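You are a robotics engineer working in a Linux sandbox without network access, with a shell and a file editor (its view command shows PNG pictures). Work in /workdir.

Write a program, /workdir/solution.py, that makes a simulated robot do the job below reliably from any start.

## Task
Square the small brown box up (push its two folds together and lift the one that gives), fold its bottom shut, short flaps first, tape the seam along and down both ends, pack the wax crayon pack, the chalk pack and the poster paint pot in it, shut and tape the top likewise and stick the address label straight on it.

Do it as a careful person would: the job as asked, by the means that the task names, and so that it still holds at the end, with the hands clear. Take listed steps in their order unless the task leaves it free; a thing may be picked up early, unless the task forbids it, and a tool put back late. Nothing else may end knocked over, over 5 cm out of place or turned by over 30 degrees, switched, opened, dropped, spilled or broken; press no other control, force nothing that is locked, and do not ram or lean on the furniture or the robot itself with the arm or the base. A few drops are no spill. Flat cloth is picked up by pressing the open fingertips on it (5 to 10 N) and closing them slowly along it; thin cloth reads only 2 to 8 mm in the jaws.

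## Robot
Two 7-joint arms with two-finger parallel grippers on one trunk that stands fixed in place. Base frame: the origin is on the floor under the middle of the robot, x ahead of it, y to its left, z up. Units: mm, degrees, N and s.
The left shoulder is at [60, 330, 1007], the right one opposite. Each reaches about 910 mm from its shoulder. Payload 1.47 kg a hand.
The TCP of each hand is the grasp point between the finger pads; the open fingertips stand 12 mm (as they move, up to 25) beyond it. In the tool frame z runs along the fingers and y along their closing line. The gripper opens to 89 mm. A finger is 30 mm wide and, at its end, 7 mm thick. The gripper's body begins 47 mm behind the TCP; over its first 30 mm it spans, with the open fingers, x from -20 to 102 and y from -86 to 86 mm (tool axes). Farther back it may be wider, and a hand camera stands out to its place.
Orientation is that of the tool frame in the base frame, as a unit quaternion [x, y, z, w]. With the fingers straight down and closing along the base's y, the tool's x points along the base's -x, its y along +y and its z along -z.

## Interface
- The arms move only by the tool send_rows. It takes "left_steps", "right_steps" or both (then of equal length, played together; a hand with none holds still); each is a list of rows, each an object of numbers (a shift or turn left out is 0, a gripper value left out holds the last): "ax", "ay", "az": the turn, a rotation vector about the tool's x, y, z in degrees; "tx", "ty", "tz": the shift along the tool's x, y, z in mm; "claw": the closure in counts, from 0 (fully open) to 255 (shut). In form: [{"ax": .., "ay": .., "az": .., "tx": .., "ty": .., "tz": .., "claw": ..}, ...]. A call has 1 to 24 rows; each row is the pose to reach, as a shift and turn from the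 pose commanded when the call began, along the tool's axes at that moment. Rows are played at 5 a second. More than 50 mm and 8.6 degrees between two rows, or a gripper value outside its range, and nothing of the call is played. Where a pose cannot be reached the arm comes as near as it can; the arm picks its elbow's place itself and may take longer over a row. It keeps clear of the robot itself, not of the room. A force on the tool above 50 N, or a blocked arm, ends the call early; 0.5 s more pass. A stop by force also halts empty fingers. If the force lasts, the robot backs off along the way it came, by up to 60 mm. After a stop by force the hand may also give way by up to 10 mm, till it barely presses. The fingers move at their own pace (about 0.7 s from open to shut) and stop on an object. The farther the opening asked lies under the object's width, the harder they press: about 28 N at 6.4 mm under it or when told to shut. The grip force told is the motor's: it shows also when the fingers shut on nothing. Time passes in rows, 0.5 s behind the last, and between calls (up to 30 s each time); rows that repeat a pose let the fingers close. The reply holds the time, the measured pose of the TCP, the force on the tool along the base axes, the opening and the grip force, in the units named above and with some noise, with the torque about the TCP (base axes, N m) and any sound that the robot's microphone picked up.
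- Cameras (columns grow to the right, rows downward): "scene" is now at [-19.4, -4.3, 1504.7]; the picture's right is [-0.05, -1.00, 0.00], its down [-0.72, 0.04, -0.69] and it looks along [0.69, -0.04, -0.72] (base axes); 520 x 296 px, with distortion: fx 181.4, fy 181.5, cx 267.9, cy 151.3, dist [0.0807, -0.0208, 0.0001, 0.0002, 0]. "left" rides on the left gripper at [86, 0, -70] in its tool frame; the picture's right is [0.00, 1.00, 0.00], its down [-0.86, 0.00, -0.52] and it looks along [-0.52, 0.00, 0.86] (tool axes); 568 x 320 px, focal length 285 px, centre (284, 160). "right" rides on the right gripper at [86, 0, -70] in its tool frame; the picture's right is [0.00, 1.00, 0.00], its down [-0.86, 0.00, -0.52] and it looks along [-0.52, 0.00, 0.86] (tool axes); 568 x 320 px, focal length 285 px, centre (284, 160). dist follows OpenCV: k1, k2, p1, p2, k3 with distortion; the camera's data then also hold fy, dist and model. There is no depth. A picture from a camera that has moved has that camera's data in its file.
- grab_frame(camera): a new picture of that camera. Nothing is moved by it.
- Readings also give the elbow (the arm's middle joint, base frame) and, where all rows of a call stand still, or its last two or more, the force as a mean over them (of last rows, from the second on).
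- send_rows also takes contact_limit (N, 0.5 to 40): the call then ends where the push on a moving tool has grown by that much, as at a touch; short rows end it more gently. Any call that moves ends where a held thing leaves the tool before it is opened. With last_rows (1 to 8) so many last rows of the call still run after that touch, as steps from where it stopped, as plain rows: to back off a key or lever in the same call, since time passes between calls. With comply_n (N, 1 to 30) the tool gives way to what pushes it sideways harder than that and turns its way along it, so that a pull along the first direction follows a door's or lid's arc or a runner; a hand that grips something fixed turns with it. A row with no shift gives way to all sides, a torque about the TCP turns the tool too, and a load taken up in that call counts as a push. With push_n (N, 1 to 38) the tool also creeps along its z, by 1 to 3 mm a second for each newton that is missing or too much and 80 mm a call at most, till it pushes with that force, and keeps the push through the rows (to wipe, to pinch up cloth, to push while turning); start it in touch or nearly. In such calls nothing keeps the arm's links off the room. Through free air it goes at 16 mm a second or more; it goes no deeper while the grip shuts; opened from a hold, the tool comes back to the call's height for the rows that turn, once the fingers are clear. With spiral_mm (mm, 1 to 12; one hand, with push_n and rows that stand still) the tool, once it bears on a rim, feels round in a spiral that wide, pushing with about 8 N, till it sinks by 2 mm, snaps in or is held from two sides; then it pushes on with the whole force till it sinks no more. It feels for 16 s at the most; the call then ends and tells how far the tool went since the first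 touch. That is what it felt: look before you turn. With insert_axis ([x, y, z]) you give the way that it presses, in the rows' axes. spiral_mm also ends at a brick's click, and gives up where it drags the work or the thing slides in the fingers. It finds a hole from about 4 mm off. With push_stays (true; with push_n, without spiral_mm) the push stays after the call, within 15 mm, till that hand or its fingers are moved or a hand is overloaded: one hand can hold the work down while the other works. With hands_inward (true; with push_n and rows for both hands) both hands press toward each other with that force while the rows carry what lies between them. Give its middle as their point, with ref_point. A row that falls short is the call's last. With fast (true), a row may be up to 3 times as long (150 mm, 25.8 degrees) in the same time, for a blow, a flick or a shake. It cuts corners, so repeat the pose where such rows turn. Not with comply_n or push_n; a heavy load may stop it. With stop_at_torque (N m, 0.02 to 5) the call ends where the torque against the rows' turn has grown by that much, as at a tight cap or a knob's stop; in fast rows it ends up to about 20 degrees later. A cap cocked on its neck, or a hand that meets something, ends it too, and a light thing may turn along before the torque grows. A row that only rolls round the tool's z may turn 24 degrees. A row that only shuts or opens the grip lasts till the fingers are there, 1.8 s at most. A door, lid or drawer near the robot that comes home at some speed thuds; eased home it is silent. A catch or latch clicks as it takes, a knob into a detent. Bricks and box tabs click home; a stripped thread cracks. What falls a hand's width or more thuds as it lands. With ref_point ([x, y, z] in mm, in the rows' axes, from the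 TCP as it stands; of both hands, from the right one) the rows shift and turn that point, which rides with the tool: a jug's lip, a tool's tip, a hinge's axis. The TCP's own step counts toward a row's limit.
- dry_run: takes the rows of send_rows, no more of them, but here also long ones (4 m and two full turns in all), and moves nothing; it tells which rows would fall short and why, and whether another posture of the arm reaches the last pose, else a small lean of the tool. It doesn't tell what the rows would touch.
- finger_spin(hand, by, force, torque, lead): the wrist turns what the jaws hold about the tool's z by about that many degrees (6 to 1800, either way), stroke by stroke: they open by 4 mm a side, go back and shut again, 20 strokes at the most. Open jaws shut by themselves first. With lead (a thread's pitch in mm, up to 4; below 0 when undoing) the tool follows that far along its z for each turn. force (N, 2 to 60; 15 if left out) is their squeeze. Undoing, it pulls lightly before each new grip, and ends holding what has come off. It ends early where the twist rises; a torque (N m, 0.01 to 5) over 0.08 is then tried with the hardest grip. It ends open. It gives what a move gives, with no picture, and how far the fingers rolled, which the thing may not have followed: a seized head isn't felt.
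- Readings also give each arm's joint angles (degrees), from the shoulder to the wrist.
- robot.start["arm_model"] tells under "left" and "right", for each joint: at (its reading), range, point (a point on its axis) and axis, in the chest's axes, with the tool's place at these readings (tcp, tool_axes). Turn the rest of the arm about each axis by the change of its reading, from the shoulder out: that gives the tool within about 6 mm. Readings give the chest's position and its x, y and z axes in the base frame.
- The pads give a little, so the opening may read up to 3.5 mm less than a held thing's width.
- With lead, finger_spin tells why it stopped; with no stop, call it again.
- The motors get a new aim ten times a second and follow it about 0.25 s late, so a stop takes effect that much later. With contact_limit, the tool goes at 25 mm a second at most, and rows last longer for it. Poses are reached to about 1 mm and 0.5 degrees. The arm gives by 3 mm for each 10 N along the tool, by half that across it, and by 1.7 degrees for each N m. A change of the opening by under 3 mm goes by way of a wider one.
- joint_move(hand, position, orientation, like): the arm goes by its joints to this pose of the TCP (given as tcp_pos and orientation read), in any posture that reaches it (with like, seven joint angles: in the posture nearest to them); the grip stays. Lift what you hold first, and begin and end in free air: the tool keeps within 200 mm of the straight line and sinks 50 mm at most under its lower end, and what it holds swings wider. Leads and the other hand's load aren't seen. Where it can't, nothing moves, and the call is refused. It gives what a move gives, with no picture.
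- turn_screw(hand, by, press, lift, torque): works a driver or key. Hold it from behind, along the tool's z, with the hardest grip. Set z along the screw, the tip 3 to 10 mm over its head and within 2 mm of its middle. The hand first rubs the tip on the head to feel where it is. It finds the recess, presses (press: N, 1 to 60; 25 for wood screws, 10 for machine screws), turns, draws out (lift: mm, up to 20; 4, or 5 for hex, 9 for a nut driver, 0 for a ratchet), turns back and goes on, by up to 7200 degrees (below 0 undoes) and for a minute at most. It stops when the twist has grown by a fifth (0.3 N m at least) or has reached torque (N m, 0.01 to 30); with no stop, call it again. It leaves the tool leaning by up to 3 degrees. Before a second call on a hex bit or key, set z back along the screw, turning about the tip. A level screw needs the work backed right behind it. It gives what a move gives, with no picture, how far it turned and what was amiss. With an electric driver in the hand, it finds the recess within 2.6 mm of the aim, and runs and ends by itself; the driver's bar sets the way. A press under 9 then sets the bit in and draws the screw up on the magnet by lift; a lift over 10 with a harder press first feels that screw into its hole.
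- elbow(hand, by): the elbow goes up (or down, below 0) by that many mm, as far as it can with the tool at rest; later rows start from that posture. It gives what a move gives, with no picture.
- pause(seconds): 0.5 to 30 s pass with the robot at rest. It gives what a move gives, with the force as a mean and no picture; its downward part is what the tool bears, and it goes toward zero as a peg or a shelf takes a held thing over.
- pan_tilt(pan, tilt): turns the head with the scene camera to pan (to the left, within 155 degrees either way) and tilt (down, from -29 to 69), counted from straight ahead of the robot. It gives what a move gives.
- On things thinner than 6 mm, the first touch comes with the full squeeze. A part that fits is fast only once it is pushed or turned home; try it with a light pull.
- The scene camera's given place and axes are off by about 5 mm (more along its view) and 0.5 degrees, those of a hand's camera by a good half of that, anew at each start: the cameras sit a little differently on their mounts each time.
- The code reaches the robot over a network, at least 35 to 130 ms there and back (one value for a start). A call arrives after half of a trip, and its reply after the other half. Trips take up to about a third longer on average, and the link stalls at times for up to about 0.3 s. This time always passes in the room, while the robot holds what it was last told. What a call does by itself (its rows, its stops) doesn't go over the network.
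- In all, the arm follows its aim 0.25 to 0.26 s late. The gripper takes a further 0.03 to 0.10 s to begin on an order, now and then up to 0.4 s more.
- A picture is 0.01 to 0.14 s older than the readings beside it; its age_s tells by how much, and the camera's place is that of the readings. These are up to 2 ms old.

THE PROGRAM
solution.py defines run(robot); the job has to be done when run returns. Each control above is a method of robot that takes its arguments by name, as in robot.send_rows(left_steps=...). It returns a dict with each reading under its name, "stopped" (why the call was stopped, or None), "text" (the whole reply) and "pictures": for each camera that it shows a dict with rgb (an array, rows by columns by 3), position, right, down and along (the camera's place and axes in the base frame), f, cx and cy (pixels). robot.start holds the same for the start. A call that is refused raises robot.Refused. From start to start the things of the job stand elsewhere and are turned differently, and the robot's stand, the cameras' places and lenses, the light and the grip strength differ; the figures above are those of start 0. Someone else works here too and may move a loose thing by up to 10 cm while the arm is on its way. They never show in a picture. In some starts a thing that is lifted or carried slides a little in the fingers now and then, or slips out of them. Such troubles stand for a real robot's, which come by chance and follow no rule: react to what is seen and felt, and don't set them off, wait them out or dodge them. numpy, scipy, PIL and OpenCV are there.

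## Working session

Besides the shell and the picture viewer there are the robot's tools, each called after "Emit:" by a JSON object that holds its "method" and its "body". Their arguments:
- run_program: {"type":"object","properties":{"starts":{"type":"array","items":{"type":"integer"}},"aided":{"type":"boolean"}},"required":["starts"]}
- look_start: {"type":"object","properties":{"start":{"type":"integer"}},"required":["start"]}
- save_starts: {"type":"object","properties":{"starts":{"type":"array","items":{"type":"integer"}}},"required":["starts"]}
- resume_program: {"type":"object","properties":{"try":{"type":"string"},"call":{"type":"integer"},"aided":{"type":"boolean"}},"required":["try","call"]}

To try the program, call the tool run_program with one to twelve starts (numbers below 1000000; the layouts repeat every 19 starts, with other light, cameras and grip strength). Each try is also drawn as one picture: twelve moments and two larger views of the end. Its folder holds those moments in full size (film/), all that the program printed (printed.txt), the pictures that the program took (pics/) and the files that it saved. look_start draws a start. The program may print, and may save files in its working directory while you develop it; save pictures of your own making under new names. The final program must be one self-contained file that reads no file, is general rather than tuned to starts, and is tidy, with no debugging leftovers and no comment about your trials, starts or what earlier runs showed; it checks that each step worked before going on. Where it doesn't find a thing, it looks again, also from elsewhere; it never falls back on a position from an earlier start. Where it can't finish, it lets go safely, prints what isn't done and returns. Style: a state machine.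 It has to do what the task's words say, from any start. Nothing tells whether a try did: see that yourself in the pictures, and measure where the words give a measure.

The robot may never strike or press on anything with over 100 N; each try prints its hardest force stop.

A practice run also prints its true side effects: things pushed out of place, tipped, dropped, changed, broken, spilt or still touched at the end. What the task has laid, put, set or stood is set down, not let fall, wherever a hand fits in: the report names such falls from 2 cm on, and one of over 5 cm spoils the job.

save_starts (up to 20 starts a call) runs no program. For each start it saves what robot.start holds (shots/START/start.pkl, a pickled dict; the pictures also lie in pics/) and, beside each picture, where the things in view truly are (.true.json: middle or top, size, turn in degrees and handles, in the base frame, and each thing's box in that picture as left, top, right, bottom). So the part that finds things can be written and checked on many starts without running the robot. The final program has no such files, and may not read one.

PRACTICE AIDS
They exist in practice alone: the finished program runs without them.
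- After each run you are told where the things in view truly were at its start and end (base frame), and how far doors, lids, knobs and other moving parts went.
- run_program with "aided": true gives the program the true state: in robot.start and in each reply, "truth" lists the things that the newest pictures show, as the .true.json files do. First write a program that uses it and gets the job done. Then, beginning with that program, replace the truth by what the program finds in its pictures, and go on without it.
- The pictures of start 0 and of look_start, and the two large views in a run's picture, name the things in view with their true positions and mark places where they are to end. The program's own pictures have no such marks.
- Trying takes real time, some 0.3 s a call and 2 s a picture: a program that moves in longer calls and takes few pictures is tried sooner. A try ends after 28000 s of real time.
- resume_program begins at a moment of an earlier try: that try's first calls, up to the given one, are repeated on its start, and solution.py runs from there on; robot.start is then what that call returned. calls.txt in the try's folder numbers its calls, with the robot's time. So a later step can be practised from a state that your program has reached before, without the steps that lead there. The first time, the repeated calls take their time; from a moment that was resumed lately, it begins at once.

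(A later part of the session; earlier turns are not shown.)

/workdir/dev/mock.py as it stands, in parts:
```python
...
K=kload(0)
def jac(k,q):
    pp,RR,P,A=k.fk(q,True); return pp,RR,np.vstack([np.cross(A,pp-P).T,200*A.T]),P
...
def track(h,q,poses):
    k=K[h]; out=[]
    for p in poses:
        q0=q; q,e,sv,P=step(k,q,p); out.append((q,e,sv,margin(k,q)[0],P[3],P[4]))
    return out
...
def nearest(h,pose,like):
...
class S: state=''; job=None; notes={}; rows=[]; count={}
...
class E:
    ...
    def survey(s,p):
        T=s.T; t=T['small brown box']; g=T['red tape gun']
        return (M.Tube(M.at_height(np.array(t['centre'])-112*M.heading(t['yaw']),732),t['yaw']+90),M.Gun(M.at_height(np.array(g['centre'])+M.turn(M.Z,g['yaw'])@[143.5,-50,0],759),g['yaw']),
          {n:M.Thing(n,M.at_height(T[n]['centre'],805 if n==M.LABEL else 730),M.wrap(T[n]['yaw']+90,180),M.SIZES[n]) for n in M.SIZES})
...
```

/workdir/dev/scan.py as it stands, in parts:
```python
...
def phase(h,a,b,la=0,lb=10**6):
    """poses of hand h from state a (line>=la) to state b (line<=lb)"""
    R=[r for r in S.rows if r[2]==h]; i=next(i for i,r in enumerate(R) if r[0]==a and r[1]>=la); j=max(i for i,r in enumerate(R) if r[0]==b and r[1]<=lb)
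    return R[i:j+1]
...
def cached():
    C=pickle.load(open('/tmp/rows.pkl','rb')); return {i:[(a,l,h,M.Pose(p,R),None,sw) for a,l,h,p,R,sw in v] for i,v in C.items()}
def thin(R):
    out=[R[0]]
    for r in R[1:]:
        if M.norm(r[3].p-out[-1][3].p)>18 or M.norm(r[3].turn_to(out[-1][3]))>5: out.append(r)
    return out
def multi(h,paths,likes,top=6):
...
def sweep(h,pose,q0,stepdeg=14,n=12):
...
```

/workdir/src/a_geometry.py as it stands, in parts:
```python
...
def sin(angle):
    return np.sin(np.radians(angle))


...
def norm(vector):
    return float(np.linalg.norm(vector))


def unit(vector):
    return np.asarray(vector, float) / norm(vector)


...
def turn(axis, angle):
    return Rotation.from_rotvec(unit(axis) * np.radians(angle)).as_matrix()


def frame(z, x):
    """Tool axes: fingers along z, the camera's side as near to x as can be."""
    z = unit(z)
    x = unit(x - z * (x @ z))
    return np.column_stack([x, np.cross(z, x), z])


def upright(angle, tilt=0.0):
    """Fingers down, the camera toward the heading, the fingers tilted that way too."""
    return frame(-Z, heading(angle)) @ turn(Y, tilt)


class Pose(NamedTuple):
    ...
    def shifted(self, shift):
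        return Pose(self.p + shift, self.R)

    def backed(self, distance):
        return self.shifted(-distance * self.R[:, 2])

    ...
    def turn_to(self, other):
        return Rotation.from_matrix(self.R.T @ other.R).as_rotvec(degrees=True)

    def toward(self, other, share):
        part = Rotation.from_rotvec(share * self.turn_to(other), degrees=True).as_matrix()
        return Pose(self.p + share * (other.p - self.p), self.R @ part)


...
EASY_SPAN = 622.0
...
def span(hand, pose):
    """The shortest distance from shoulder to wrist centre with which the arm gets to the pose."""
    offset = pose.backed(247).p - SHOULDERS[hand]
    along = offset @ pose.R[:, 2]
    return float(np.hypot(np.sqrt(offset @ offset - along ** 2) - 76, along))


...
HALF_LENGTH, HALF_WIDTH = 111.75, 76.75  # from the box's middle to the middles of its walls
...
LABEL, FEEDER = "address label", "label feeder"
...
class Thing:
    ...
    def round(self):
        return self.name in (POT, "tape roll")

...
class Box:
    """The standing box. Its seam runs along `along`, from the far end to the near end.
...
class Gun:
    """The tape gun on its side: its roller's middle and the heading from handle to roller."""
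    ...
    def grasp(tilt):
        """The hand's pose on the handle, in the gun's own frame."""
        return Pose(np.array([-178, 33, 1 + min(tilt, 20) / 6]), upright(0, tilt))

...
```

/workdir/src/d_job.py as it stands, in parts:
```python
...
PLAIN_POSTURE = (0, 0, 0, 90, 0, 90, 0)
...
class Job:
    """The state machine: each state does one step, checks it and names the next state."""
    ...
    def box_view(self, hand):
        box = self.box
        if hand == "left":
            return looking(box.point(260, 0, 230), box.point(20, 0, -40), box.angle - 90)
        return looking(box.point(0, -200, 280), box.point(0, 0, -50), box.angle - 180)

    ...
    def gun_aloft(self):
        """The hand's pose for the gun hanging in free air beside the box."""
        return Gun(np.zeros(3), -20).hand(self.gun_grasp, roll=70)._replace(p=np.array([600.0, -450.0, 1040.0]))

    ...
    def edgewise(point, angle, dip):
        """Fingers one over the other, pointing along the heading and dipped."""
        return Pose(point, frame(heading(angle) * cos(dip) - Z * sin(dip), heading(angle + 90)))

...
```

```bash
cd /workdir; cat > /tmp/a.py <<'E'
from scan import *
from sol import *
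def dense(K_):
    out=[K_[0]]
    for a,b in zip(K_,K_[1:]):
        n=int(max(norm(a.p-b.p)/25,norm(a.turn_to(b))/7))+1; out+=[a.toward(b,s) for s in np.arange(1,n+1)/n]
    return out
def path(x,y,ang,tilt,up):
    j=Job(None,None); j.box=Box(np.array([x,y,732.]),ang,up); j.gun_grasp=Gun.grasp(tilt); at=j.gun_on_box
    lean = next((lean for lean in (-15, -10) if span("right", at(-142, -58, lean)) < EASY_SPAN), -5)
    return dense([j.gun_aloft(),at(-150,30,5),at(-142,-58,lean),at(-121,-58,lean),at(-121,0,lean),at(-98,9,-5),at(0,9,-5),at(40,8.5,10),at(70,8,30),at(108,7,50),at(123,-8,70),at(123,-63,70),at(130,-63,40),at(152,-63,40),at(165,40,30),at(0,80,10),j.gun_aloft()]),span('right',at(-142,-58,lean))
for like in ([2,34,-53,93,83,113,-36],[-92,80,96,99,-14,66,15]):
  print(like)
  for tilt in (0,10):
    for y in (-255,-230,-160):
        s=''
        for ang in (48,52,56,60):
            o=[]
            for up in (True,False):
                P,sp=path(625,y,ang,tilt,up); T=track('right',K['right'].ik(*P[0],like)[0],P); o.append((min(t[3] for t in T),min(t[2] for t in T),max(t[1] for t in T),sp))
            o=np.array(o); s+=' | %d: m%2.0f sv%2.0f e%2.0f sp%.0f'%(ang,o[:,0].min(),o[:,1].min(),o[:,2].max(),o[:,3].max())
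        print(tilt,y,s)
E
time dev/py /tmp/a.py
```

```text
[2, 34, -53, 93, 83, 113, -36]
0 -255  | 48: m13 sv62 e 0 sp550 | 52: m11 sv65 e 0 sp569 | 56: m10 sv61 e 0 sp588 | 60: m 9 sv59 e 0 sp607
0 -230  | 48: m13 sv61 e 0 sp541 | 52: m13 sv63 e 0 sp560 | 56: m11 sv64 e 0 sp580 | 60: m10 sv61 e 0 sp599
0 -160  | 48: m 1 sv 0 e 1 sp521 | 52: m 8 sv61 e 0 sp541 | 56: m17 sv63 e 0 sp561 | 60: m15 sv66 e 0 sp581
10 -255  | 48: m 1 sv 1 e 2 sp558 | 52: m 9 sv44 e 0 sp578 | 56: m 7 sv47 e 0 sp597 | 60: m 5 sv52 e 0 sp617
10 -230  | 48: m 1 sv 0 e32 sp549 | 52: m 4 sv44 e 0 sp569 | 56: m 9 sv46 e 0 sp589 | 60: m 7 sv50 e 0 sp608
10 -160  | 48: m 1 sv 0 e41 sp528 | 52: m 1 sv 0 e19 sp549 | 56: m 1 sv 1 e 2 sp569 | 60: m 9 sv46 e 0 sp589
[-92, 80, 96, 99, -14, 66, 15]
0 -255  | 48: m11 sv56 e 0 sp550 | 52: m 6 sv52 e 0 sp569 | 56: m 3 sv53 e 0 sp588 | 60: m 1 sv 3 e 0 sp607
0 -230  | 48: m14 sv60 e 0 sp541 | 52: m10 sv54 e 0 sp560 | 56: m 6 sv53 e 0 sp580 | 60: m 3 sv56 e 0 sp599
0 -160  | 48: m11 sv59 e 1 sp521 | 52: m17 sv64 e 1 sp541 | 56: m14 sv60 e 1 sp561 | 60: m11 sv55 e 0 sp581
10 -255  | 48: m 2 sv12 e 1 sp558 | 52: m 7 sv49 e 1 sp578 | 56: m 3 sv48 e 0 sp597 | 60: m 1 sv12 e 1 sp617
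10 -230  | 48: m 2 sv 4 e 1 sp549 | 52: m 5 sv50 e 1 sp569 | 56: m 6 sv50 e 0 sp589 | 60: m 2 sv48 e 0 sp608
10 -160  | 48: m 1 sv 2 e 1 sp528 | 52: m 1 sv 4 e 1 sp549 | 56: m 5 sv54 e 1 sp569 | 60: m11 sv54 e 0 sp589
real	0m18.762s
user	0m18.602s
sys	0m0.123s
```

```bash
cd /workdir; cat > /tmp/a.py <<'E'
from scan import *
from sol import *
def dev(h,a,b):
    k=K[h]; a=np.array(a,float); b=np.array(b,float); P=np.array([k.fk(a+s*(b-a))[0] for s in np.linspace(0,1,41)]); u=unit(P[-1]-P[0]); t=np.clip((P-P[0])@u,0,norm(P[-1]-P[0]))
    return 'dev %.0f sink %.0f'%(np.linalg.norm(P-P[0]-t[:,None]*u,axis=1).max(),min(P[0,2],P[-1,2])-P[:,2].min()),P.min(0),P.max(0)
box=Box(np.array([625.,-230,732]),55,True); j=Job(None,None); j.box=box
LH=nearest('left',Pose(np.array([470.,360,1070]),upright(0)),PLAIN_POSTURE); RH=nearest('right',Pose(np.array([480.,-470,1070]),upright(0)),PLAIN_POSTURE); print(LH,RH)
v=j.box_view('left'); qa=K['left'].ik(*v,[-36,52,101,135,-135,60,102])[0]
for sh in ([0,130,90],[30,130,100],[50,200,110]):
    q=track('left',qa,[v.shifted(np.array(sh)*s) for s in np.linspace(0,1,12)])[-1][0]; print('reach',v.p+sh,q,*dev('left',LH,q))
R=turn(box.across,25)@frame(-box.along,-Z); p0=box.foot+100*box.along-HALF_WIDTH*box.across+19*Z+80*box.along+110*Z; print(p0)
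qt=K['left'].ik(p0,R,[98,46,-44,133,11,-45,-150])[0]
for tgt in ([440,-60,1040],[480,-20,1050],[520,60,1060]):
    q2=track('left',qt,[Pose(p0+s*(np.array(tgt)-p0),R) for s in np.linspace(0,1,12)])[-1][0]; print('turn',tgt,q2,*dev('left',LH,q2),*dev('left',q,q2))
    qe=K['left'].ik(p0+[85,127,135],R@turn(Z,180),[38,3,-1,147,5,-35,-3])[0]; p1=p0+[85,127,135]
    q3=track('left',qe,[Pose(p1+s*(np.array(tgt)-p1),R@turn(Z,180)) for s in np.linspace(0,1,12)])[-1][0]; print('   end',q3,*dev('left',q3,LH))
E
dev/py /tmp/a.py; grep -E " joint_move" runs/043_start0/calls.txt | head -12; grep -E "^(134|135|152|39|53) " runs/043_start0/log.txt | cut -c1-100
```

```text
[ -2. -13.  -2. 114.  -0.  79.  -4.] [ -8.  -7. -10. 108.  -1.  79. -17.]
reach [ 446.   25. 1128.] [ -71.   65.  125.  146. -118.   47.   79.] dev 294 sink 272 [446.  22. 798.] [ 480.  365. 1128.]
reach [ 476.   25. 1138.] [ -70.   63.  121.  141. -118.   44.   76.] dev 287 sink 259 [470.  22. 811.] [ 507.  365. 1138.]
reach [ 496.   95. 1148.] [ -82.   68.  121.  142. -112.   36.   64.] dev 302 sink 276 [470.  84. 794.] [ 521.  374. 1148.]
[ 434. -190.  861.]
turn [440, -60, 1040] [ 160.   16. -109.  148.   15.  -25. -173.] dev 156 sink 120 [440. -60. 920.] [ 542.  360. 1070.] dev 533 sink 451 [156. -67. 589.] [ 496.   95. 1148.]
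   end [ 54.  -2.   7. 143.  48. -33. -31.] dev 94 sink 0 [ 440.  -60. 1039.] [ 546.  360. 1070.]
turn [480, -20, 1050] [ 165.   12. -127.  148.   -4.  -26. -166.] dev 153 sink 118 [470. -20. 932.] [ 562.  360. 1070.] dev 549 sink 460 [179. -57. 590.] [ 496.  127. 1148.]
   end [ 45.  -6.   3. 147.  26. -27. -18.] dev 82 sink 16 [ 470.  -20. 1034.] [ 554.  360. 1070.]
turn [520, 60, 1060] [ 156.   12. -141.  145.  -47.  -30. -139.] dev 164 sink 103 [470.  60. 957.] [ 611.  364. 1070.] dev 555 sink 473 [216. -42. 587.] [ 520.  181. 1148.]
   end [ 35. -10. -12. 149. -24. -25.  15.] dev 96 sink 23 [ 470.   60. 1037.] [ 585.  360. 1070.]
1 3.1 s joint_move
2 6.5 s joint_move
39 87.3 s joint_move
53 145.8 s joint_move
132 322.6 s joint_move
152 369.4 s joint_move
39 L627 t87 |r 498 -204 1020 F 0 0 0 w88 J 42 -3 6 145 -96 85 52 | box[693 -206 734] y-95 t0
53 L658 t146 |r 440 -560 1080 F -0 1 1 w40 J -56 -7 23 106 3 81 56 | box[561 -280 858] y-34 t90
134 L858 t328 |r 631 -226 922 F -4 1 20 w89 J -21 28 39 94 -19 65 148 | box[582 -283 858] y-36 t90 b
135 L860 t328 |r 630 -228 922 F -3 2 23 w89 J -22 28 39 94 -19 64 148 | box[580 -285 858] y-36 t90 b
152 L884 t369 |l 470 360 1050 F 1 -0 0 w12 J -3 -13 -1 117 -0 76 -4 | box[674 -172 784] y-34 t90 ft=
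```

```bash
cd /workdir; cat >> dev/scan.py <<'E'
def dense(K_):
    out=[K_[0]]
    for a,b in zip(K_,K_[1:]):
        n=int(max(M.norm(a.p-b.p)/30,M.norm(a.turn_to(b))/7.5))+1; out+=[a.toward(b,s) for s in np.arange(1,n+1)/n]
    return out
def brief(T): return 'm%2.0f sv%2.0f e%2.0f'%(min(t[3] for t in T),min(t[2] for t in T),max(t[1] for t in T))
E
cat > /tmp/a.py <<'E'
from scan import *
from sol import *
box=Box(np.array([625.,-230,732]),55,True); j=Job(None,None); j.box=box
H=Pose(np.array([470.,360,1070]),upright(0)); v=j.box_view('left')
R=turn(box.across,25)@frame(-box.along,-Z); p0=Pose(box.foot+180*box.along-HALF_WIDTH*box.across+129*Z,R)
print(H.turn_to(v),H.turn_to(p0))
mid=np.array([500.,60,1040])
for q in sweep('left',H,[-2,-13,-2,114,0,79,-4],20,9):
    T=track('left',q,dense([H,v])); s='%s el %s | view %s %s'%(q,T[0][4],T[-1][0],brief(T))
    for a in (-100,100):
        T=track('left',q,dense([H,Pose(mid,R@turn(Z,a)),p0])); s+=' | %s %s'%(T[-1][0],brief(T))
    print(s)
E
dev/py /tmp/a.py
```

```text
[-22.  70.  30.] [ -80.  -25. -125.]
[-112.  -69.   55.  108.   57.  114.  -53.] el [ 196.  100. 1138.] | view [ -47. -114.   74.  136.  136.   55.  -35.] m 2 sv71 e 1 | [ -44. -114.   94.  111.  105.   27. -171.] m 2 sv54 e54 | [-51. -81. 106. 111. 148.  16. 113.] m15 sv61 e 0
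[-103.  -59.   59.  109.   49.  104.  -47.] el [ 158.  111. 1183.] | view [ -47. -115.   74.  136.  136.   55.  -35.] m 1 sv84 e 1 | [ -44. -115.   94.  112.  108.   29. -173.] m 1 sv 0 e50 | [-54. -73. 109. 109. 156.  12.  98.] m19 sv64 e 0
[-95. -48.  61. 111.  40.  96. -40.] el [ 122.  136. 1224.] | view [ -44. -101.   78.  134.  134.   46.  -45.] m15 sv78 e 1 | [ -44. -114.   94.  112.  108.   29. -174.] m 1 sv20 e50 | [-57. -67. 111. 108. 165.  10.  83.] m10 sv67 e 0
[-85. -37.  60. 112.  31.  89. -32.] el [  93.  172. 1257.] | view [-42. -87.  81. 132. 134.  36. -55.] m29 sv70 e 1 | [ -44. -114.   94.  112.  108.   29. -173.] m 1 sv 0 e50 | [-59. -63. 113. 107. 172.   9.  71.] m 3 sv68 e 0
[-74. -28.  55. 113.  23.  84. -24.] el [  71.  213. 1280.] | view [-40. -75.  83. 130. 136.  28. -67.] m38 sv57 e 1 | [ -44. -114.   94.  112.  108.   29. -174.] m 1 sv 6 e50 | [-59. -63. 113. 107. 172.   9.  72.] m 3 sv66 e 0
[-61. -21.  47. 113.  15.  81. -18.] el [  58.  249. 1293.] | view [-40. -63.  85. 128. 140.  20. -80.] m35 sv32 e 1 | [  98.   46.  -37.  125.   28.  -38. -163.] m12 sv19 e 1 | [-59. -62. 113. 107. 174.   9.  69.] m 1 sv48 e 1
[-46. -17.  36. 114.  10.  80. -13.] el [  52.  277. 1300.] | view [ 23.  12.  43. 137.  43. -49. -31.] m36 sv13 e 1 | [  91.   43.  -27.  123.   34.  -41. -173.] m 2 sv25 e 1 | [-59. -63. 113. 107. 174.   9.  70.] m 1 sv44 e 1
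[-31. -15.  24. 114.   6.  80.  -9.] el [  48.  298. 1303.] | view [  5.  20.  64. 135.  46. -55. -40.] m33 sv20 e 1 | [  90.   43.  -27.  123.   34.  -41. -173.] m 1 sv27 e 1 | [-59. -63. 113. 107. 173.   9.  71.] m 2 sv36 e 1
[-17. -13.  11. 114.   3.  79.  -7.] el [  45.  315. 1304.] | view [-56. -19. 110. 142.  23. -37.   5.] m31 sv30 e 1 | [  92.   44.  -28.  123.   33.  -41. -172.] m 3 sv27 e 1 | [-59. -63. 113. 107. 173.   9.  70.] m 2 sv16 e 1
[ -2. -13.  -2. 114.  -0.  79.  -4.] el [  44.  331. 1304.] | view [-51. -25. 102. 142.  13. -36.  17.] m30 sv36 e 1 | [  92.   44.  -29.  123.   33.  -41. -172.] m 3 sv25 e 1 | [-59. -62. 113. 107. 174.   9.  69.] m 1 sv19 e 1
[ 13. -14. -15. 114.  -4.  79.  -1.] el [  43.  347. 1304.] | view [-48. -32.  95. 143.   2. -35.  32.] m30 sv36 e 1 | [  90.   43.  -26.  123.   34.  -41. -174.] m 1 sv22 e 1 | [173. -91. -96. 135.  17. -86.  95.] m 2 sv23 e98
[ 27. -15. -27. 114.  -7.  80.   2.] el [  44.  366. 1302.] | view [-48. -39.  89. 143. -11. -35.  48.] m31 sv30 e 1 | [-62. -71. 107. 127. -16. -35. -98.] m29 sv11 e 1 | [173. -93. -96. 135.  16. -87.  93.] m 2 sv 2 e103
[ 42. -18. -39. 114. -11.  80.   6.] el [  44.  389. 1298.] | view [-49. -49.  84. 141. -26. -38.  67.] m32 sv21 e 1 | [  96.   34.  -41.  113. -143.   20.   -4.] m16 sv12 e 1 | [ 76.  41.  -9. 121.  39. -47. 172.] m 3 sv24 e 1
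[ 56. -23. -50. 113. -17.  82.  11.] el [  48.  420. 1291.] | view [  30.   -4.   19.  128. -140.   21.  147.] m28 sv17 e 1 | [ 108.   43.  -55.  110. -152.   14.   15.] m17 sv24 e 1 | [ 78.  41. -11. 121.  39. -46. 174.] m 1 sv30 e 1
[ 69. -30. -57. 113. -25.  85.  18.] el [  58.  460. 1275.] | view [  61.   -4.  -11.  128. -139.   22.  145.] m30 sv26 e 1 | [ 173.  -65. -105.  124. -148.   66.  -71.] m 2 sv23 e 1 | [ 66.  41.   3. 120.  41. -50. 164.] m11 sv29 e 0
[ 80. -40. -60. 112. -34.  91.  26.] el [  75.  504. 1248.] | view [  89.   -5.  -39.  129. -138.   24.  142.] m33 sv36 e 1 | [ 172.  -66. -105.  124. -149.   67.  -72.] m 3 sv56 e 1 | [ 51.  43.  21. 118.  43. -57. 152.] m23 sv24 e 1
[ 89. -51. -60. 110. -43.  98.  34.] el [ 102.  541. 1212.] | view [ 129.  -19.  -75.  132. -134.   34.  126.] m38 sv59 e 1 | [ 172.  -67. -104.  124. -149.   67.  -73.] m 3 sv68 e 0 | [ 42.  47.  32. 116.  42. -61. 145.] m27 sv16 e 1
[ 97. -62. -58. 109. -51. 107.  41.] el [ 135.  567. 1170.] | view [ 140.  -49.  -78.  136. -136.   55.  104.] m35 sv84 e 1 | [ 172.  -65. -105.  124. -148.   66.  -71.] m 3 sv80 e 0 | [ 150. -113.  -94.  111. -110.   26.  172.] m 3 sv53 e182
[106. -72. -53. 108. -59. 117.  47.] el [ 173.  579. 1125.] | view [ 145.  -68.  -77.  138. -140.   67.   91.] m30 sv97 e 1 | [ 174.  -61. -107.  123. -147.   64.  -68.] m 1 sv46 e 0 | [ 150. -111.  -94.  111. -109.   26.  174.] m 1 sv21 e181
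```

```bash
cd /workdir; for f in runs/03[4-9]_start* runs/04*_start*; do awk '/===== stand_up/{c=1;next} c&&/\|r /{n++; if(n==2||n==9||n==13||n==14||n==15){match($0,/J( -?[0-9]+)+/); s=s" |"substr($0,RSTART+1,RLENGTH-1)}} /===== fold_short/{c=0} END{if(s)print FILENAME, s}' $f/log.txt 2>/dev/null; done | sed 's/runs.//; s/.log.txt//' | tail -24
cat > /tmp/a.py <<'E'
from scan import *
from sol import *
def dev(h,a,b):
    k=K[h]; a=np.array(a,float); b=np.array(b,float); P=np.array([k.fk(a+s*(b-a))[0] for s in np.linspace(0,1,41)]); u=unit(P[-1]-P[0]+1e-6); t=np.clip((P-P[0])@u,0,norm(P[-1]-P[0]))
    return 'dev %.0f sink %.0f'%(np.linalg.norm(P-P[0]-t[:,None]*u,axis=1).max(),min(P[0,2],P[-1,2])-P[:,2].min())
box=Box(np.array([625.,-230,732]),55,True); j=Job(None,None); j.box=box
H=Pose(np.array([590.,360,1060]),upright(0)); v=j.box_view('left'); LH=nearest('left',H,PLAIN_POSTURE); print(LH)
R=turn(box.across,25)@frame(-box.along,-Z); p0=Pose(box.foot+180*box.along-HALF_WIDTH*box.across+129*Z,R)
mid=np.array([500.,60,1040])
for q in sweep('left',H,LH,20,8):
    T=track('left',q,dense([H,v])); s='%s el %s %s| view %s %s'%(q,T[0][4],dev('left',LH,q),T[-1][0],brief(T))
    for a in (-100,):
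        T=track('left',q,dense([H,Pose(mid,R@turn(Z,a)),p0])); s+=' | %s %s'%(T[-1][0],brief(T))
    print(s)
E
dev/py /tmp/a.py
```

```text
038_start0  | 44 -3 3 145 -96 85 52 | 45 16 -23 103 -25 48 -108 | 32 -47 -47 133 -51 60 -140 | -53 -7 20 106 3 81 57
038_start1  | 28 -25 4 165 -108 73 53 | 30 14 -10 104 -30 49 -107 | 18 -38 -39 135 -39 51 -149 | -54 -8 21 106 3 81 56
038_start4  | 27 -23 -0 164 -120 68 56 | 34 14 -14 104 -29 48 -108 | 21 -40 -40 135 -42 53 -146 | -52 -7 20 106 2 81 57
038_start7  | 48 -15 -6 157 -107 79 54 | 52 16 -32 103 -22 47 -110 | 36 -50 -48 133 -54 63 -138 | -56 -7 23 106 3 81 56
038_start9  | 52 -14 -5 156 -91 91 52 | 48 15 -29 105 -24 46 -111 | 32 -47 -47 134 -52 60 -140 | -53 -7 20 106 3 81 56
039_start0  | 47 -2 1 144 -95 86 52 | 46 3 -27 114 -29 37 -104 | 51 11 -26 101 -25 56 -108 | 34 -48 -47 133 -52 62 -139 | -52 -7 19 106 2 81 57
041_start0  | 46 -3 2 145 -96 86 52 | 45 3 -27 114 -29 37 -103 | 52 11 -26 101 -25 56 -108 | 33 -47 -48 133 -51 60 -140 | -52 -7 20 106 2 81 57
041_start9  | 51 -13 -4 155 -90 91 52 | 45 1 -30 116 -28 35 -107 | 51 9 -28 104 -26 54 -109 | 33 -47 -47 133 -52 60 -139 | -53 -7 20 106 2 81 57
042_start0  | 41 -1 7 143 -94 86 52 | 41 3 -22 114 -29 37 -104 | 44 11 -18 101 -28 57 -106 | 28 -43 -45 133 -47 56 -143 | -54 -7 21 106 3 81 57
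042_start9  | 52 -13 -5 156 -91 91 52 | 45 1 -30 116 -28 35 -106 | 48 9 -25 103 -26 55 -109 | 31 -46 -46 134 -50 59 -141 | -55 -7 22 106 3 81 56
043_start0  | 42 -3 6 145 -96 85 52 | 41 3 -23 115 -29 37 -103 | 44 10 -18 100 -27 57 -107 | 28 -44 -45 134 -47 56 -143 | -56 -7 23 106 3 81 56
043_start1  | 30 -24 4 165 -107 74 53 | 29 0 -14 117 -29 35 -106 | 34 8 -9 103 -29 56 -107 | 19 -38 -40 134 -40 52 -148 | -54 -7 22 106 3 81 56
043_start9  | 52 -14 -5 156 -91 91 52 | 45 1 -31 116 -28 36 -107 | 49 9 -25 104 -26 54 -109 | 32 -46 -46 133 -50 59 -140 | -54 -7 21 106 3 81 57
[-2. 10. -1. 89.  0. 81. -3.]
[  55.   56. -103.   85.   56.  104.  -38.] el [ 236.  166. 1182.] dev 129 sink 114| view [ 136.  104. -103.  134.  134.   48.  -43.] m14 sv75 e 1 | [ 136.  114.  -86.  112.  108.   29. -174.] m 1 sv20 e50
[ 58.  45. -94.  86.  45.  96. -33.] el [ 214.  185. 1216.] dev 99 sink 91| view [138.  88. -99. 132. 134.  37. -55.] m30 sv67 e 1 | [ 136.  115.  -87.  112.  108.   30. -173.] m 2 sv57 e51
[ 58.  35. -85.  87.  35.  90. -26.] el [ 195.  214. 1245.] dev 68 sink 65| view [140.  72. -96. 130. 137.  26. -70.] m34 sv55 e 1 | [ 136.  114.  -86.  112.  108.   29. -174.] m 1 sv17 e50
[ 55.  25. -74.  88.  24.  85. -20.] el [ 181.  247. 1266.] dev 40 sink 39| view [140.  58. -94. 127. 144.  18. -87.] m21 sv24 e 1 | [ 136.  115.  -87.  112.  108.   29. -173.] m 2 sv14 e50
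[ 47.  18. -60.  89.  16.  83. -14.] el [ 173.  276. 1277.] dev 20 sink 20| view [  37.   -4.   13.  128. -140.   21.  147.] m28 sv13 e 1 | [ 105.   40.  -51.  111. -149.   16.    8.] m18 sv18 e 1
[ 36.  14. -46.  89.  10.  81. -10.] el [ 168.  297. 1282.] dev 9 sink 9| view [-50. -51.  83. 141. -29. -39.  72.] m38 sv12 e 1 | [  93.   32.  -37.  113. -142.   22.   -8.] m14 sv 8 e 1
[ 24.  12. -31.  89.   6.  81.  -7.] el [ 166.  313. 1285.] dev 3 sink 3| view [-48. -39.  89. 143. -12. -35.  49.] m35 sv23 e 1 | [-62. -70. 107. 127. -15. -35. -98.] m29 sv10 e 1
[ 11.  11. -16.  89.   3.  81.  -5.] el [ 165.  324. 1285.] dev 1 sink 1| view [-48. -32.  95. 143.   2. -35.  32.] m34 sv27 e 1 | [  90.   43.  -26.  123.   34.  -41. -174.] m 1 sv18 e 1
[-2. 10. -1. 89.  0. 81. -3.] el [ 164.  335. 1286.] dev 0 sink 0| view [-50. -25. 101. 143.  13. -36.  18.] m34 sv28 e 1 | [  90.   43.  -26.  123.   34.  -41. -174.] m 1 sv23 e 1
[-15.  11.  13.  89.  -2.  81.  -2.] el [ 164.  345. 1286.] dev 1 sink 1| view [-55. -20. 109. 142.  22. -37.   7.] m35 sv27 e 1 | [  92.   44.  -28.  123.   33.  -41. -172.] m 3 sv25 e 1
[-28.  12.  28.  89.  -5.  81.   1.] el [ 163.  357. 1285.] dev 3 sink 3| view [  1.  23.  69. 134.  46. -57. -44.] m37 sv16 e 1 | [  92.   44.  -29.  123.   33.  -41. -172.] m 3 sv25 e 1
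[-40.  14.  43.  89.  -9.  81.   3.] el [ 164.  371. 1283.] dev 8 sink 8| view [ 18.  13.  48. 136.  44. -50. -32.] m39 sv14 e 1 | [  91.   44.  -28.  123.   33.  -41. -173.] m 2 sv23 e 1
[-52.  17.  58.  89. -15.  82.   7.] el [ 165.  391. 1279.] dev 19 sink 18| view [ 19.  13.  47. 136.  44. -50. -32.] m40 sv13 e 1 | [  95.   45.  -32.  124.   31.  -40. -168.] m 7 sv17 e 1
[-60.  24.  71.  88. -22.  84.  12.] el [ 169.  420. 1269.] dev 37 sink 37| view [-124.    4.  174.  128. -139.   22.  145.] m 1 sv18 e 1 | [ -67.  -49.  121.  108. -160.   11.   29.] m13 sv27 e 1
[-64.  33.  83.  87. -32.  89.  19.] el [ 179.  454. 1250.] dev 65 sink 62| view [ -95.    4.  145.  129. -138.   24.  143.] m30 sv28 e 1 | [  11.   37.   52.  120. -140.   49.  -49.] m31 sv47 e 1
[-64.  43.  93.  86. -43.  95.  25.] el [ 193.  486. 1223.] dev 96 sink 90| view [ -54.   15.  107.  131. -134.   32.  130.] m41 sv50 e 1 | [   6.   42.   58.  121. -141.   52.  -53.] m34 sv62 e 1
[-62.  54. 101.  85. -54. 102.  30.] el [ 213.  509. 1189.] dev 127 sink 114| view [ -41.   45.  102.  135. -135.   52.  107.] m40 sv74 e 1 | [   1.   48.   64.  122. -142.   56.  -58.] m33 sv73 e 0
```

```bash
cd /workdir; cat > /tmp/a.py <<'E'
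from scan import *
from sol import *
box=Box(np.array([625.,-230,732]),55,True); j=Job(None,None); j.box=box
H=Pose(np.array([590.,360,1060]),upright(0))
R=turn(box.across,25)@frame(-box.along,-Z); p0=Pose(box.foot+180*box.along-HALF_WIDTH*box.across+129*Z,R)
for q in ([-2,10,-1,89,0,81,-3],[-40,14,43,89,-9,81,3],[-52,17,58,89,-15,82,7]):
  for mid in ([480,40,960],[480,-40,960]):
    mid=np.array(mid,float)
    T=track('left',np.array(q,float),dense([H,Pose((H.p+mid)/2,upright(-100)),Pose(mid,upright(-200,20)),p0])); print(q,mid,T[-1][0],brief(T),T[-1][4])
qs=sweep('left',p0,[92,44,-28,123,33,-41,-172],10,6)
for q in qs: print(q,jac(K['left'],q)[3][3])
C=cached(); paths=[]
for i in range(0,19,2):
    S.rows=C[i]
    try: Rr=phase('left','take_label1','stick_label1')
    except Exception: continue
    k=next(i for i,r in enumerate(Rr) if r[5]); paths.append(thin(Rr[k:]))
print([p[12][3].p[:2] for p in paths])
for like in ([44,35,-17,135,30,-75,93],[65,9,-42,138,-151,56,-101]):
  for l in sweep('left',paths[0][0][3],like,22,4): multi('left',paths,[l],1)
E
dev/py /tmp/a.py
```

```text
[-2, 10, -1, 89, 0, 81, -3] [480.  40. 960.] [  50.   26.    9.  117. -138.   34.  -30.] m14 sv29 e 1 [ 165.  191. 1249.]
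[-2, 10, -1, 89, 0, 81, -3] [480. -40. 960.] [  51.   26.    8.  117. -138.   34.  -30.] m23 sv32 e 1 [ 164.  190. 1249.]
[-40, 14, 43, 89, -9, 81, 3] [480.  40. 960.] [  15.   35.   48.  120. -139.   47.  -47.] m29 sv49 e 1 [ 240.  243. 1227.]
[-40, 14, 43, 89, -9, 81, 3] [480. -40. 960.] [  12.   37.   51.  120. -139.   49.  -49.] m35 sv52 e 1 [ 249.  249. 1222.]
[-52, 17, 58, 89, -15, 82, 7] [480.  40. 960.] [   3.   45.   61.  121. -142.   54.  -56.] m33 sv39 e 1 [ 281.  272. 1198.]
[-52, 17, 58, 89, -15, 82, 7] [480. -40. 960.] [   3.   45.   62.  121. -142.   55.  -56.] m33 sv44 e 1 [ 283.  274. 1196.]
[ 111.   57.  -57.  127.    9.  -34. -133.] [   6.   72. 1145.]
[ 109.   54.  -53.  127.   14.  -35. -140.] [  16.   75. 1153.]
[ 107.   52.  -49.  126.   19.  -36. -147.] [  26.   78. 1162.]
[ 103.   49.  -44.  126.   23.  -37. -153.] [  38.   81. 1169.]
[ 100.   47.  -39.  125.   27.  -38. -160.] [  51.   85. 1176.]
[  96.   45.  -34.  124.   30.  -39. -166.] [  64.   89. 1182.]
[  92.   44.  -28.  123.   33.  -41. -172.] [  78.   93. 1187.]
[array([750.,  38.]), array([765.,  46.]), array([587.,  72.]), array([711.,  22.]), array([740.,  53.]), array([705.,  40.]), array([668.,  81.]), array([617.,   6.]), array([705.,  40.]), array([719.,  71.])]
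[ 86.  63. -67. 140.  25. -57. 137.] m [24. 29. 35.  2. 27. 25. 23. 30. 25. 25.] sv [43. 74. 51. 24. 49. 39. 30. 42. 39. 74.] e1 worst L1050 j2 sv L1050 end [106.  42. -62. 142.  -3. -45. 131.]
[ 79.  52. -57. 139.  29. -62. 123.] m [33. 31. 33. 31. 33. 33. 31. 33. 33. 22.] sv [45. 68. 59. 22. 51. 45. 41. 51. 45. 68.] e1 worst L1050 j6 sv L1063 end [ 97.  34. -49. 142.   7. -45. 116.]
[ 69.  44. -46. 137.  30. -67. 111.] m [28. 28. 25. 28. 28. 28. 28. 28. 28. 20.] sv [42. 62. 60. 27. 49. 44. 45. 54. 44. 61.] e1 worst L1050 j6 sv L1051 end [ 86.  29. -35. 141.  15. -46. 103.]
[ 57.  38. -32. 136.  31. -71. 101.] m [24. 24. 16. 24. 24. 24. 24. 22. 24. 19.] sv [43. 60. 58. 30. 50. 49. 52. 58. 49. 59.] e1 worst L1050 j6 sv L1051 end [ 73.  26. -20. 140.  20. -48.  93.]
[ 44.  35. -17. 135.  30. -75.  93.] m [20. 20.  9. 20. 20. 20. 20. 15. 20. 17.] sv [47. 61. 59. 33. 54. 55. 60. 59. 55. 59.] e1 worst L1050 j6 sv L1051 end [ 59.  25.  -4. 140.  24. -50.  85.]
[ 30.  34.  -2. 134.  29. -79.  85.] m [16. 16.  2. 16. 16. 16. 14.  9. 16. 16.] sv [52. 63. 60. 36. 59. 61. 65. 60. 61. 59.] e1 worst L1050 j6 sv L1051 end [ 45.  26.  11. 139.  28. -52.  77.]
[ 17.  34.  13. 133.  27. -82.  78.] m [13. 13.  1. 13. 13. 13.  8.  3. 13. 13.] sv [57. 65. 41. 39. 64. 65. 67. 62. 65. 61.] e1 worst L1050 j6 sv L1051 end [ 32.  28.  27. 138.  31. -55.  69.]
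[  4.  38.  28. 132.  25. -85.  69.] m [10. 10.  1.  8. 10. 10.  3.  1. 10. 10.] sv [62. 68. 33. 41. 67. 68. 71. 43. 68. 64.] e1 worst L1050 j6 sv L1050 end [ 19.  33.  41. 137.  33. -59.  60.]
[ -8.  43.  42. 131.  22. -88.  60.] m [7. 7. 1. 4. 7. 6. 1. 1. 6. 7.] sv [66. 72. 29. 42. 71. 72. 43. 33. 72. 68.] e1 worst L1050 j6 sv L1050 end [  9.  40.  54. 135.  35. -63.  50.]
[ 104.   47.  -82.  134. -151.   37.  -64.] m [2. 1. 2. 3. 3. 3. 1. 2. 3. 1.] sv [40.  5. 29. 36. 46. 43. 13. 49. 43.  0.] e7 worst L1050 j5 sv L1063 end [ 104.   21.  -57.  126. -164.   20.  -83.]
[ 101.   33.  -78.  136. -150.   44.  -78.] m [1. 1. 3. 4. 2. 4. 2. 3. 4. 1.] sv [26.  4. 58. 49. 48. 47. 17. 54. 47.  0.] e7 worst L1053 j5 sv L1063 end [ 106.   22.  -59.  126. -166.   20.  -80.]
[  93.   20.  -70.  137. -149.   50.  -90.] m [5. 1. 7. 9. 6. 4. 2. 8. 4. 1.] sv [46.  5. 44. 51. 50. 51. 17. 52. 51.  0.] e12 worst L1050 j5 sv L1063 end [  98.   18.  -51.  127. -161.   21.  -89.]
[  80.   12.  -57.  138. -150.   54.  -97.] m [ 8.  1. 11. 13. 10.  8.  1. 12.  8.  1.] sv [50.  4. 50. 50. 50. 50. 17. 50. 50.  0.] e11 worst L1053 j5 sv L1063 end [  88.   15.  -41.  127. -158.   23.  -95.]
[  65.    9.  -42.  138. -151.   56. -101.] m [12.  1. 15. 15. 14. 12.  5. 15. 12.  1.] sv [51.  6. 50. 50. 51. 51. 52. 50. 51.  0.] e17 worst L1053 j5 sv L1063 end [  75.   12.  -28.  128. -156.   24. -101.]
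[  50.    7.  -26.  139. -151.   57. -103.] m [12.  2. 14. 14. 13. 11.  7. 14. 11.  1.] sv [53.  8. 51. 51. 52. 53. 53. 51. 53.  0.] e16 worst L1053 j5 sv L1063 end [  61.   11.  -14.  128. -154.   25. -106.]
[  35.    7.  -11.  139. -151.   58. -105.] m [10.  3. 12. 12. 11. 10.  6. 12. 10.  1.] sv [54. 54. 54. 53. 54. 54. 54. 54. 54.  0.] e12 worst L1053 j5 sv L1063 end [  45.   11.    2.  129. -152.   27. -110.]
[  19.    7.    5.  139. -152.   59. -106.] m [ 9.  1. 11. 10. 10.  8.  4. 11.  8.  1.] sv [56.  9. 57. 57. 56. 56. 54. 57. 56.  0.] e11 worst L1050 j5 sv L1063 end [  30.   11.   17.  129. -151.   28. -114.]
[   4.    7.   20.  139. -152.   60. -107.] m [7. 1. 8. 8. 8. 6. 3. 8. 6. 1.] sv [58.  6. 60. 60. 59. 58. 55. 60. 58.  0.] e16 worst L1050 j5 sv L1063 end [  15.   12.   33.  130. -150.   30. -118.]
```

```bash
cd /workdir; cat > /tmp/a.py <<'E'
from scan import *
from sol import *
box=Box(np.array([625.,-230,732]),55,True); j=Job(None,None); j.box=box
H=Pose(np.array([590.,330,1060]),upright(0))
R=turn(box.across,25)@frame(-box.along,-Z); p0=Pose(box.foot+180*box.along-HALF_WIDTH*box.across+129*Z,R)
for q in ([0,10,0,89,0,81,0],[-14,10,14,89,-3,81,0],[14,10,-14,89,3,81,0],[-28,12,28,89,-5,81,1]):
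  for lev in ([680,330,1000],):
    L=Pose(np.array(lev,float),upright(0,90))
    T=track('left',np.array(q,float),dense([H,L])); print(q,T[-1][0],brief(T))
    for a in (-90,):
      mid=Pose(np.array([540.,40,980]),upright(-35,85)@turn(Z,a))
      T2=track('left',T[-1][0],dense([L,mid,p0])); print('   flip',T2[-1][0],brief(T2),T2[-1][4])
    T2=track('left',T[-1][0],dense([L,Job.edgewise(np.array([620.0, 170.0, 980.0]), 0, 0)])); print('   label',T2[-1][0],brief(T2),T2[-1][4])
for q in ([69,44,-46,137,30,-67,111],[57,38,-32,136,31,-71,101]): print(jac(K['left'],q)[3][3])
for i in range(19):
    t=E(i).survey(0)[2][LABEL]; print(t.foot[:2],round(t.angle),end=';')
E
dev/py /tmp/a.py
```

```text
[0, 10, 0, 89, 0, 81, 0] [  0.  32.  -0. 131.  -0. -73.   0.] m22 sv 4 e 1
   flip [ 22.  66.  61. 112.  36. -75. 121.] m19 sv73 e 1 [ 299.  182. 1105.]
   label [ -1.  39.  33. 132.  24. -86.  66.] m 9 sv90 e 1 [ 280.  306. 1206.]
[-14, 10, 14, 89, -3, 81, 0] [ -5.  32.   5. 131.  -0. -73.  -3.] m22 sv 4 e 1
   flip [ 20.  70.  66. 111.  34. -77. 116.] m17 sv73 e 1 [ 309.  188. 1087.]
   label [ -6.  42.  39. 131.  23. -88.  62.] m 7 sv90 e 1 [ 288.  320. 1198.]
[14, 10, -14, 89, 3, 81, 0] [  5.  32.  -6. 131.   0. -73.   3.] m22 sv 4 e 1
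   flip [ 25.  61.  57. 113.  37. -72. 126.] m21 sv74 e 1 [ 287.  176. 1122.]
   label [  4.  38.  28. 132.  25. -85.  69.] m10 sv90 e 1 [ 273.  292. 1211.]
[-28, 12, 28, 89, -5, 81, 1] [-13.  33.  15. 131.  -0. -73.  -8.] m22 sv 4 e 1
   flip [ 17.  79.  74. 110.  29. -82. 107.] m12 sv72 e 1 [ 323.  197. 1050.]
   label [-14.  47.  49. 131.  20. -90.  54.] m 5 sv90 e 1 [ 302.  349. 1180.]
[ 178.  129. 1192.]
[ 201.  164. 1210.]
[848.  35.] -2;[806. -21.] 18;[858.  16.] -18;[843.  58.] 0;[685.  70.] -1;[797.  54.] 10;[803.  42.] 12;[875.  45.] -4;[838.  50.] -2;[847. -72.] -32;[803.  40.] 0;[784.  43.] -13;[774.  92.] 6;[845.  47.] -12;[711.  -1.] -4;[796. 143.] 11;[803.  40.] 0;[842. -54.] -11;[819.  34.] -20;
```

```bash
cd /workdir; cat > /tmp/a.py <<'E'
from scan import *
from sol import *
H=Pose(np.array([590.,330,1060]),upright(0))
def path(y,ang,roll=0):
    box=Box(np.array([625.,y,732]),ang,True); goal=Box(box.foot,56,False)
    def turned(angle):
        share = np.clip((angle - 30) / 120, 0, 1)
        R = turn(Z, share * (goal.angle - box.angle)) @ turn(box.along, angle)
        middle = box.foot + share * (goal.foot - box.foot) + (90 + 45 * np.sqrt(abs(sin(angle)))) * Z
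        return Pose(middle + R @ (100 * box.along - HALF_WIDTH * box.across - 71 * Z), R @ frame(-box.along, -Z)@turn(Z,roll))
    def off(p,b): return Pose(p.backed(80).p+110*Z,turn(b.across,25)@p.R)
    p=turned(0); return [off(p,box),p.backed(70),p]+[turned(a) for a in (2,6,*range(15,181,15))]+[turned(180).backed(60),off(turned(180),goal)]
L=Pose(np.array([700.,330,1000]),upright(0,80))
for q in ([0,10,0,89,0,81,0],[-14,10,14,89,-3,81,0],[14,10,-14,89,3,81,0]):
    T=track('left',np.array(q,float),dense([H,L])); print(q,T[-1][0],brief(T))
    for y,a in ((-255,52),(-255,60),(-160,52),(-160,60)):
      P=path(y,a)
      mid=Pose(np.array([540.,40,980]),upright(-35,80)@turn(Z,90))
      T2=track('left',T[-1][0],dense([L,mid,P[0]])); T3=track('left',T2[-1][0],dense(P)); T4=track('left',T3[-1][0],dense([P[-1],Pose(mid.p+[40,60,30],upright(-30,80)),L,H]))
      print('   flip',T2[-1][0],brief(T2),T2[-1][4],'|',brief(T3),T3[-1][0],'|',brief(T4),T4[-1][0])
E
dev/py /tmp/a.py
```

```text
[0, 10, 0, 89, 0, 81, 0] [ -0.  25.   0. 131.   0. -56.  -0.] m39 sv 7 e 1
   flip [  87.   44.  -25.  121.   29.  -41. -173.] m 2 sv58 e 1 [  94.   95. 1186.] | m 2 sv40 e 0 [ 21.  17.  35. 129.  41. -37. -35.] | m35 sv 7 e 1 [-2. 10.  2. 89. -0. 81.  0.]
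   flip [ 105.   55.  -41.  111.   51.  -27. -174.] m 1 sv36 e 1 [  24.   68. 1143.] | m 1 sv 0 e16 [ 68.  14. -18. 132.  25. -31. -10.] | m33 sv 7 e 1 [ 2. 10. -2. 89.  0. 81. -0.]
   flip [  75.   34.  -18.  139.   19.  -54. -172.] m 3 sv69 e 1 [ 129.  134. 1220.] | m 3 sv34 e 0 [ -4.   4.  43. 147.  10. -35.  -9.] | m33 sv 7 e 1 [-2. 10.  2. 89. -0. 81.  0.]
   flip [  94.   40.  -29.  132.   37.  -44. -171.] m 3 sv57 e 1 [  71.  104. 1200.] | m 4 sv37 e 0 [ 23.   3.  14. 147.   6. -35.  -4.] | m33 sv 7 e 1 [ 0. 10. -0. 89.  0. 81. -0.]
[-14, 10, 14, 89, -3, 81, 0] [ -1.  25.   1. 131.   0. -56.  -0.] m39 sv 7 e 1
   flip [  87.   43.  -24.  121.   29.  -41. -174.] m 1 sv49 e 1 [  95.   95. 1187.] | m 1 sv40 e 0 [ 21.  17.  36. 129.  41. -38. -35.] | m35 sv 7 e 1 [-2. 10.  2. 89. -0. 81.  0.]
   flip [ 105.   55.  -40.  111.   51.  -27. -174.] m 1 sv36 e 1 [  24.   68. 1143.] | m 1 sv 0 e15 [ 68.  14. -18. 132.  25. -31. -10.] | m33 sv 7 e 1 [ 2. 10. -2. 89.  0. 81. -0.]
   flip [  74.   34.  -17.  139.   19.  -54. -173.] m 2 sv69 e 1 [ 130.  135. 1221.] | m 2 sv34 e 0 [ -6.   5.  45. 147.  10. -35.  -9.] | m33 sv 7 e 1 [-2. 10.  2. 89. -0. 81.  0.]
   flip [  93.   40.  -29.  132.   38.  -45. -172.] m 3 sv57 e 1 [  73.  105. 1201.] | m 3 sv37 e 0 [ 23.   3.  15. 147.   7. -35.  -5.] | m33 sv 7 e 1 [-0. 10.  0. 89. -0. 81. -0.]
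[14, 10, -14, 89, 3, 81, 0] [  1.  25.  -1. 131.  -0. -56.   0.] m39 sv 7 e 1
   flip [  88.   44.  -26.  121.   29.  -41. -172.] m 3 sv59 e 1 [  92.   94. 1186.] | m 3 sv40 e 0 [ 22.  17.  34. 129.  41. -37. -34.] | m35 sv 7 e 1 [-2. 10.  2. 89. -0. 81.  0.]
   flip [ 105.   55.  -41.  111.   51.  -27. -174.] m 1 sv36 e 1 [  24.   68. 1143.] | m 1 sv 0 e16 [ 68.  14. -18. 132.  25. -31. -10.] | m33 sv 7 e 1 [ 2. 10. -2. 89.  0. 81. -0.]
   flip [  76.   35.  -19.  139.   18.  -54. -172.] m 3 sv69 e 1 [ 127.  133. 1220.] | m 3 sv35 e 0 [ -3.   4.  42. 147.  10. -35.  -9.] | m33 sv 7 e 1 [-2. 10.  2. 89. -0. 81.  0.]
   flip [  94.   41.  -30.  132.   37.  -44. -171.] m 4 sv57 e 1 [  70.  104. 1200.] | m 4 sv37 e 0 [ 24.   3.  14. 147.   6. -35.  -4.] | m33 sv 7 e 1 [ 0. 10. -0. 89.  0. 81. -0.]
```

```bash
cd /workdir; python - <<'E'
s=open('/tmp/a.py').read(); s=s[:s.index('L=Pose')]
s+='''
L=Pose(np.array([700.,330,1000]),upright(0,80))
T=track('left',np.array([0.,10,0,89,0,81,0]),dense([H,L]))
for pre in (0,30,60):
    print(pre)
    for y,a in ((-255,50),(-255,57),(-230,59),(-160,50),(-160,60)):
      P=path(y,a,180)
      mid=Pose(np.array([540.,40,980]),upright(-35,80)@turn(Z,pre))
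      T2=track('left',T[-1][0],dense([L,mid,P[0]])); T3=track('left',T2[-1][0],dense(P)); T4=track('left',T3[-1][0],dense([P[-1],Pose(mid.p+[40,60,30],upright(-30,80)@turn(Z,-90)),L,H]))
      m=np.array([t[3] for t in T3]); print('   flip',T2[-1][0],brief(T2),'|',brief(T3),'at',m.argmin(),len(m),T3[m.argmin()][0],T3[-1][0],'|',brief(T4),T4[-1][0])
'''
open('/tmp/a.py','w').write(s)
E
dev/py /tmp/a.py
```

```text
0
   flip [ 48.  43.  21. 119.  34. -54. -26.] m29 sv67 e 1 | m10 sv67 e 0 at 4 49 [ 53.  82.  12.  90.  15. -85. -14.] [ -8.  71.  96. 118.  44. -76.  87.] | m19 sv 7 e 1 [-3. 10.  3. 89. -1. 81.  0.]
   flip [ 55.  48.  21. 107.  50. -56. -34.] m29 sv62 e 1 | m13 sv46 e 1 at 47 52 [ -1.  85.  65. 117. -10. -82. 115.] [ -9.  61.  90. 119.  47. -69.  96.] | m26 sv 7 e 1 [-2. 10.  2. 89. -0. 81.  0.]
   flip [ 54.  46.  22. 110.  51. -58. -33.] m29 sv64 e 1 | m11 sv55 e 1 at 4 51 [ 61.  84.  11.  83.  31. -84. -16.] [-15.  58.  91. 125.  48. -67.  99.] | m28 sv 7 e 1 [-2. 10.  2. 89. -0. 81.  0.]
   flip [ 37.  35.  21. 138.  22. -61. -16.] m29 sv71 e 1 | m 3 sv31 e 0 at 4 49 [ 65.  77. -11. 110.  22. -92.  12.] [-20.   7.  61. 146.  15. -36. 166.] | m 9 sv 7 e 1 [-1. 10.  1. 89. -0. 81.  0.]
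   flip [ 47.  40.  23. 126.  44. -62. -24.] m29 sv71 e 1 | m 2 sv66 e 0 at 4 50 [ 55.  80.  11.  98.  27. -93. -11.] [-33.  51.  95. 138.  47. -59. 105.] | m35 sv 7 e 1 [-2. 10.  2. 89. -0. 81.  0.]
30
   flip [ 47.  43.  23. 119.  35. -54. -27.] m27 sv67 e 1 | m10 sv67 e 0 at 4 49 [ 52.  82.  14.  89.  14. -85. -15.] [ -8.  74.  98. 117.  43. -77.  85.] | m18 sv 7 e 1 [-3. 10.  3. 89. -1. 81.  0.]
   flip [ 53.  48.  23. 107.  50. -56. -35.] m27 sv63 e 1 | m13 sv46 e 1 at 47 52 [ -2.  86.  67. 117. -11. -82. 113.] [ -9.  64.  92. 119.  47. -71.  93.] | m24 sv 7 e 1 [-2. 10.  2. 89. -0. 81.  0.]
   flip [ 53.  47.  24. 110.  51. -58. -34.] m27 sv65 e 1 | m11 sv55 e 1 at 4 51 [ 60.  84.  12.  83.  30. -84. -17.] [-15.  60.  92. 124.  48. -68.  97.] | m27 sv 7 e 1 [-2. 10.  2. 89. -0. 81.  0.]
   flip [ 37.  35.  22. 138.  22. -61. -17.] m27 sv71 e 1 | m 3 sv31 e 0 at 4 49 [ 65.  77. -10. 110.  22. -92.  12.] [-21.   7.  62. 146.  15. -36. 165.] | m10 sv 7 e 1 [-1. 10.  1. 89. -0. 81.  0.]
   flip [ 46.  40.  25. 126.  44. -63. -25.] m27 sv71 e 1 | m 2 sv40 e 0 at 4 50 [ 54.  80.  12.  98.  26. -93. -11.] [-32.  53.  96. 138.  47. -60. 103.] | m35 sv 7 e 1 [-2. 10.  2. 89. -0. 81.  0.]
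60
   flip [ 46.  43.  24. 119.  35. -55. -28.] m23 sv68 e 1 | m10 sv68 e 0 at 4 49 [ 52.  82.  14.  89.  13. -85. -16.] [ -8.  75.  98. 117.  43. -78.  84.] | m17 sv 7 e 1 [-3. 10.  3. 89. -1. 81.  0.]
   flip [ 53.  48.  24. 107.  50. -57. -36.] m23 sv63 e 1 | m13 sv46 e 1 at 4 52 [ 60.  85.  13.  79.  28. -82. -19.] [ -9.  65.  93. 119.  46. -72.  92.] | m23 sv 7 e 1 [-2. 10.  2. 89. -0. 81.  0.]
   flip [ 52.  47.  25. 110.  51. -59. -34.] m23 sv65 e 1 | m11 sv55 e 1 at 4 51 [ 60.  84.  12.  82.  29. -84. -17.] [-15.  62.  93. 124.  47. -69.  96.] | m26 sv 7 e 1 [-2. 10.  2. 89. -0. 81.  0.]
   flip [ 36.  35.  23. 138.  22. -61. -17.] m23 sv71 e 1 | m 3 sv31 e 0 at 4 49 [ 65.  77. -10. 110.  22. -92.  12.] [-21.   7.  62. 146.  15. -36. 165.] | m10 sv 7 e 1 [-1. 10.  1. 89. -0. 81.  0.]
   flip [ 46.  41.  25. 126.  44. -63. -25.] m23 sv71 e 1 | m 2 sv39 e 0 at 4 50 [ 54.  80.  12.  98.  26. -93. -12.] [-32.  54.  96. 137.  47. -61. 102.] | m34 sv 7 e 1 [-2. 10.  2. 89. -0. 81.  0.]
```

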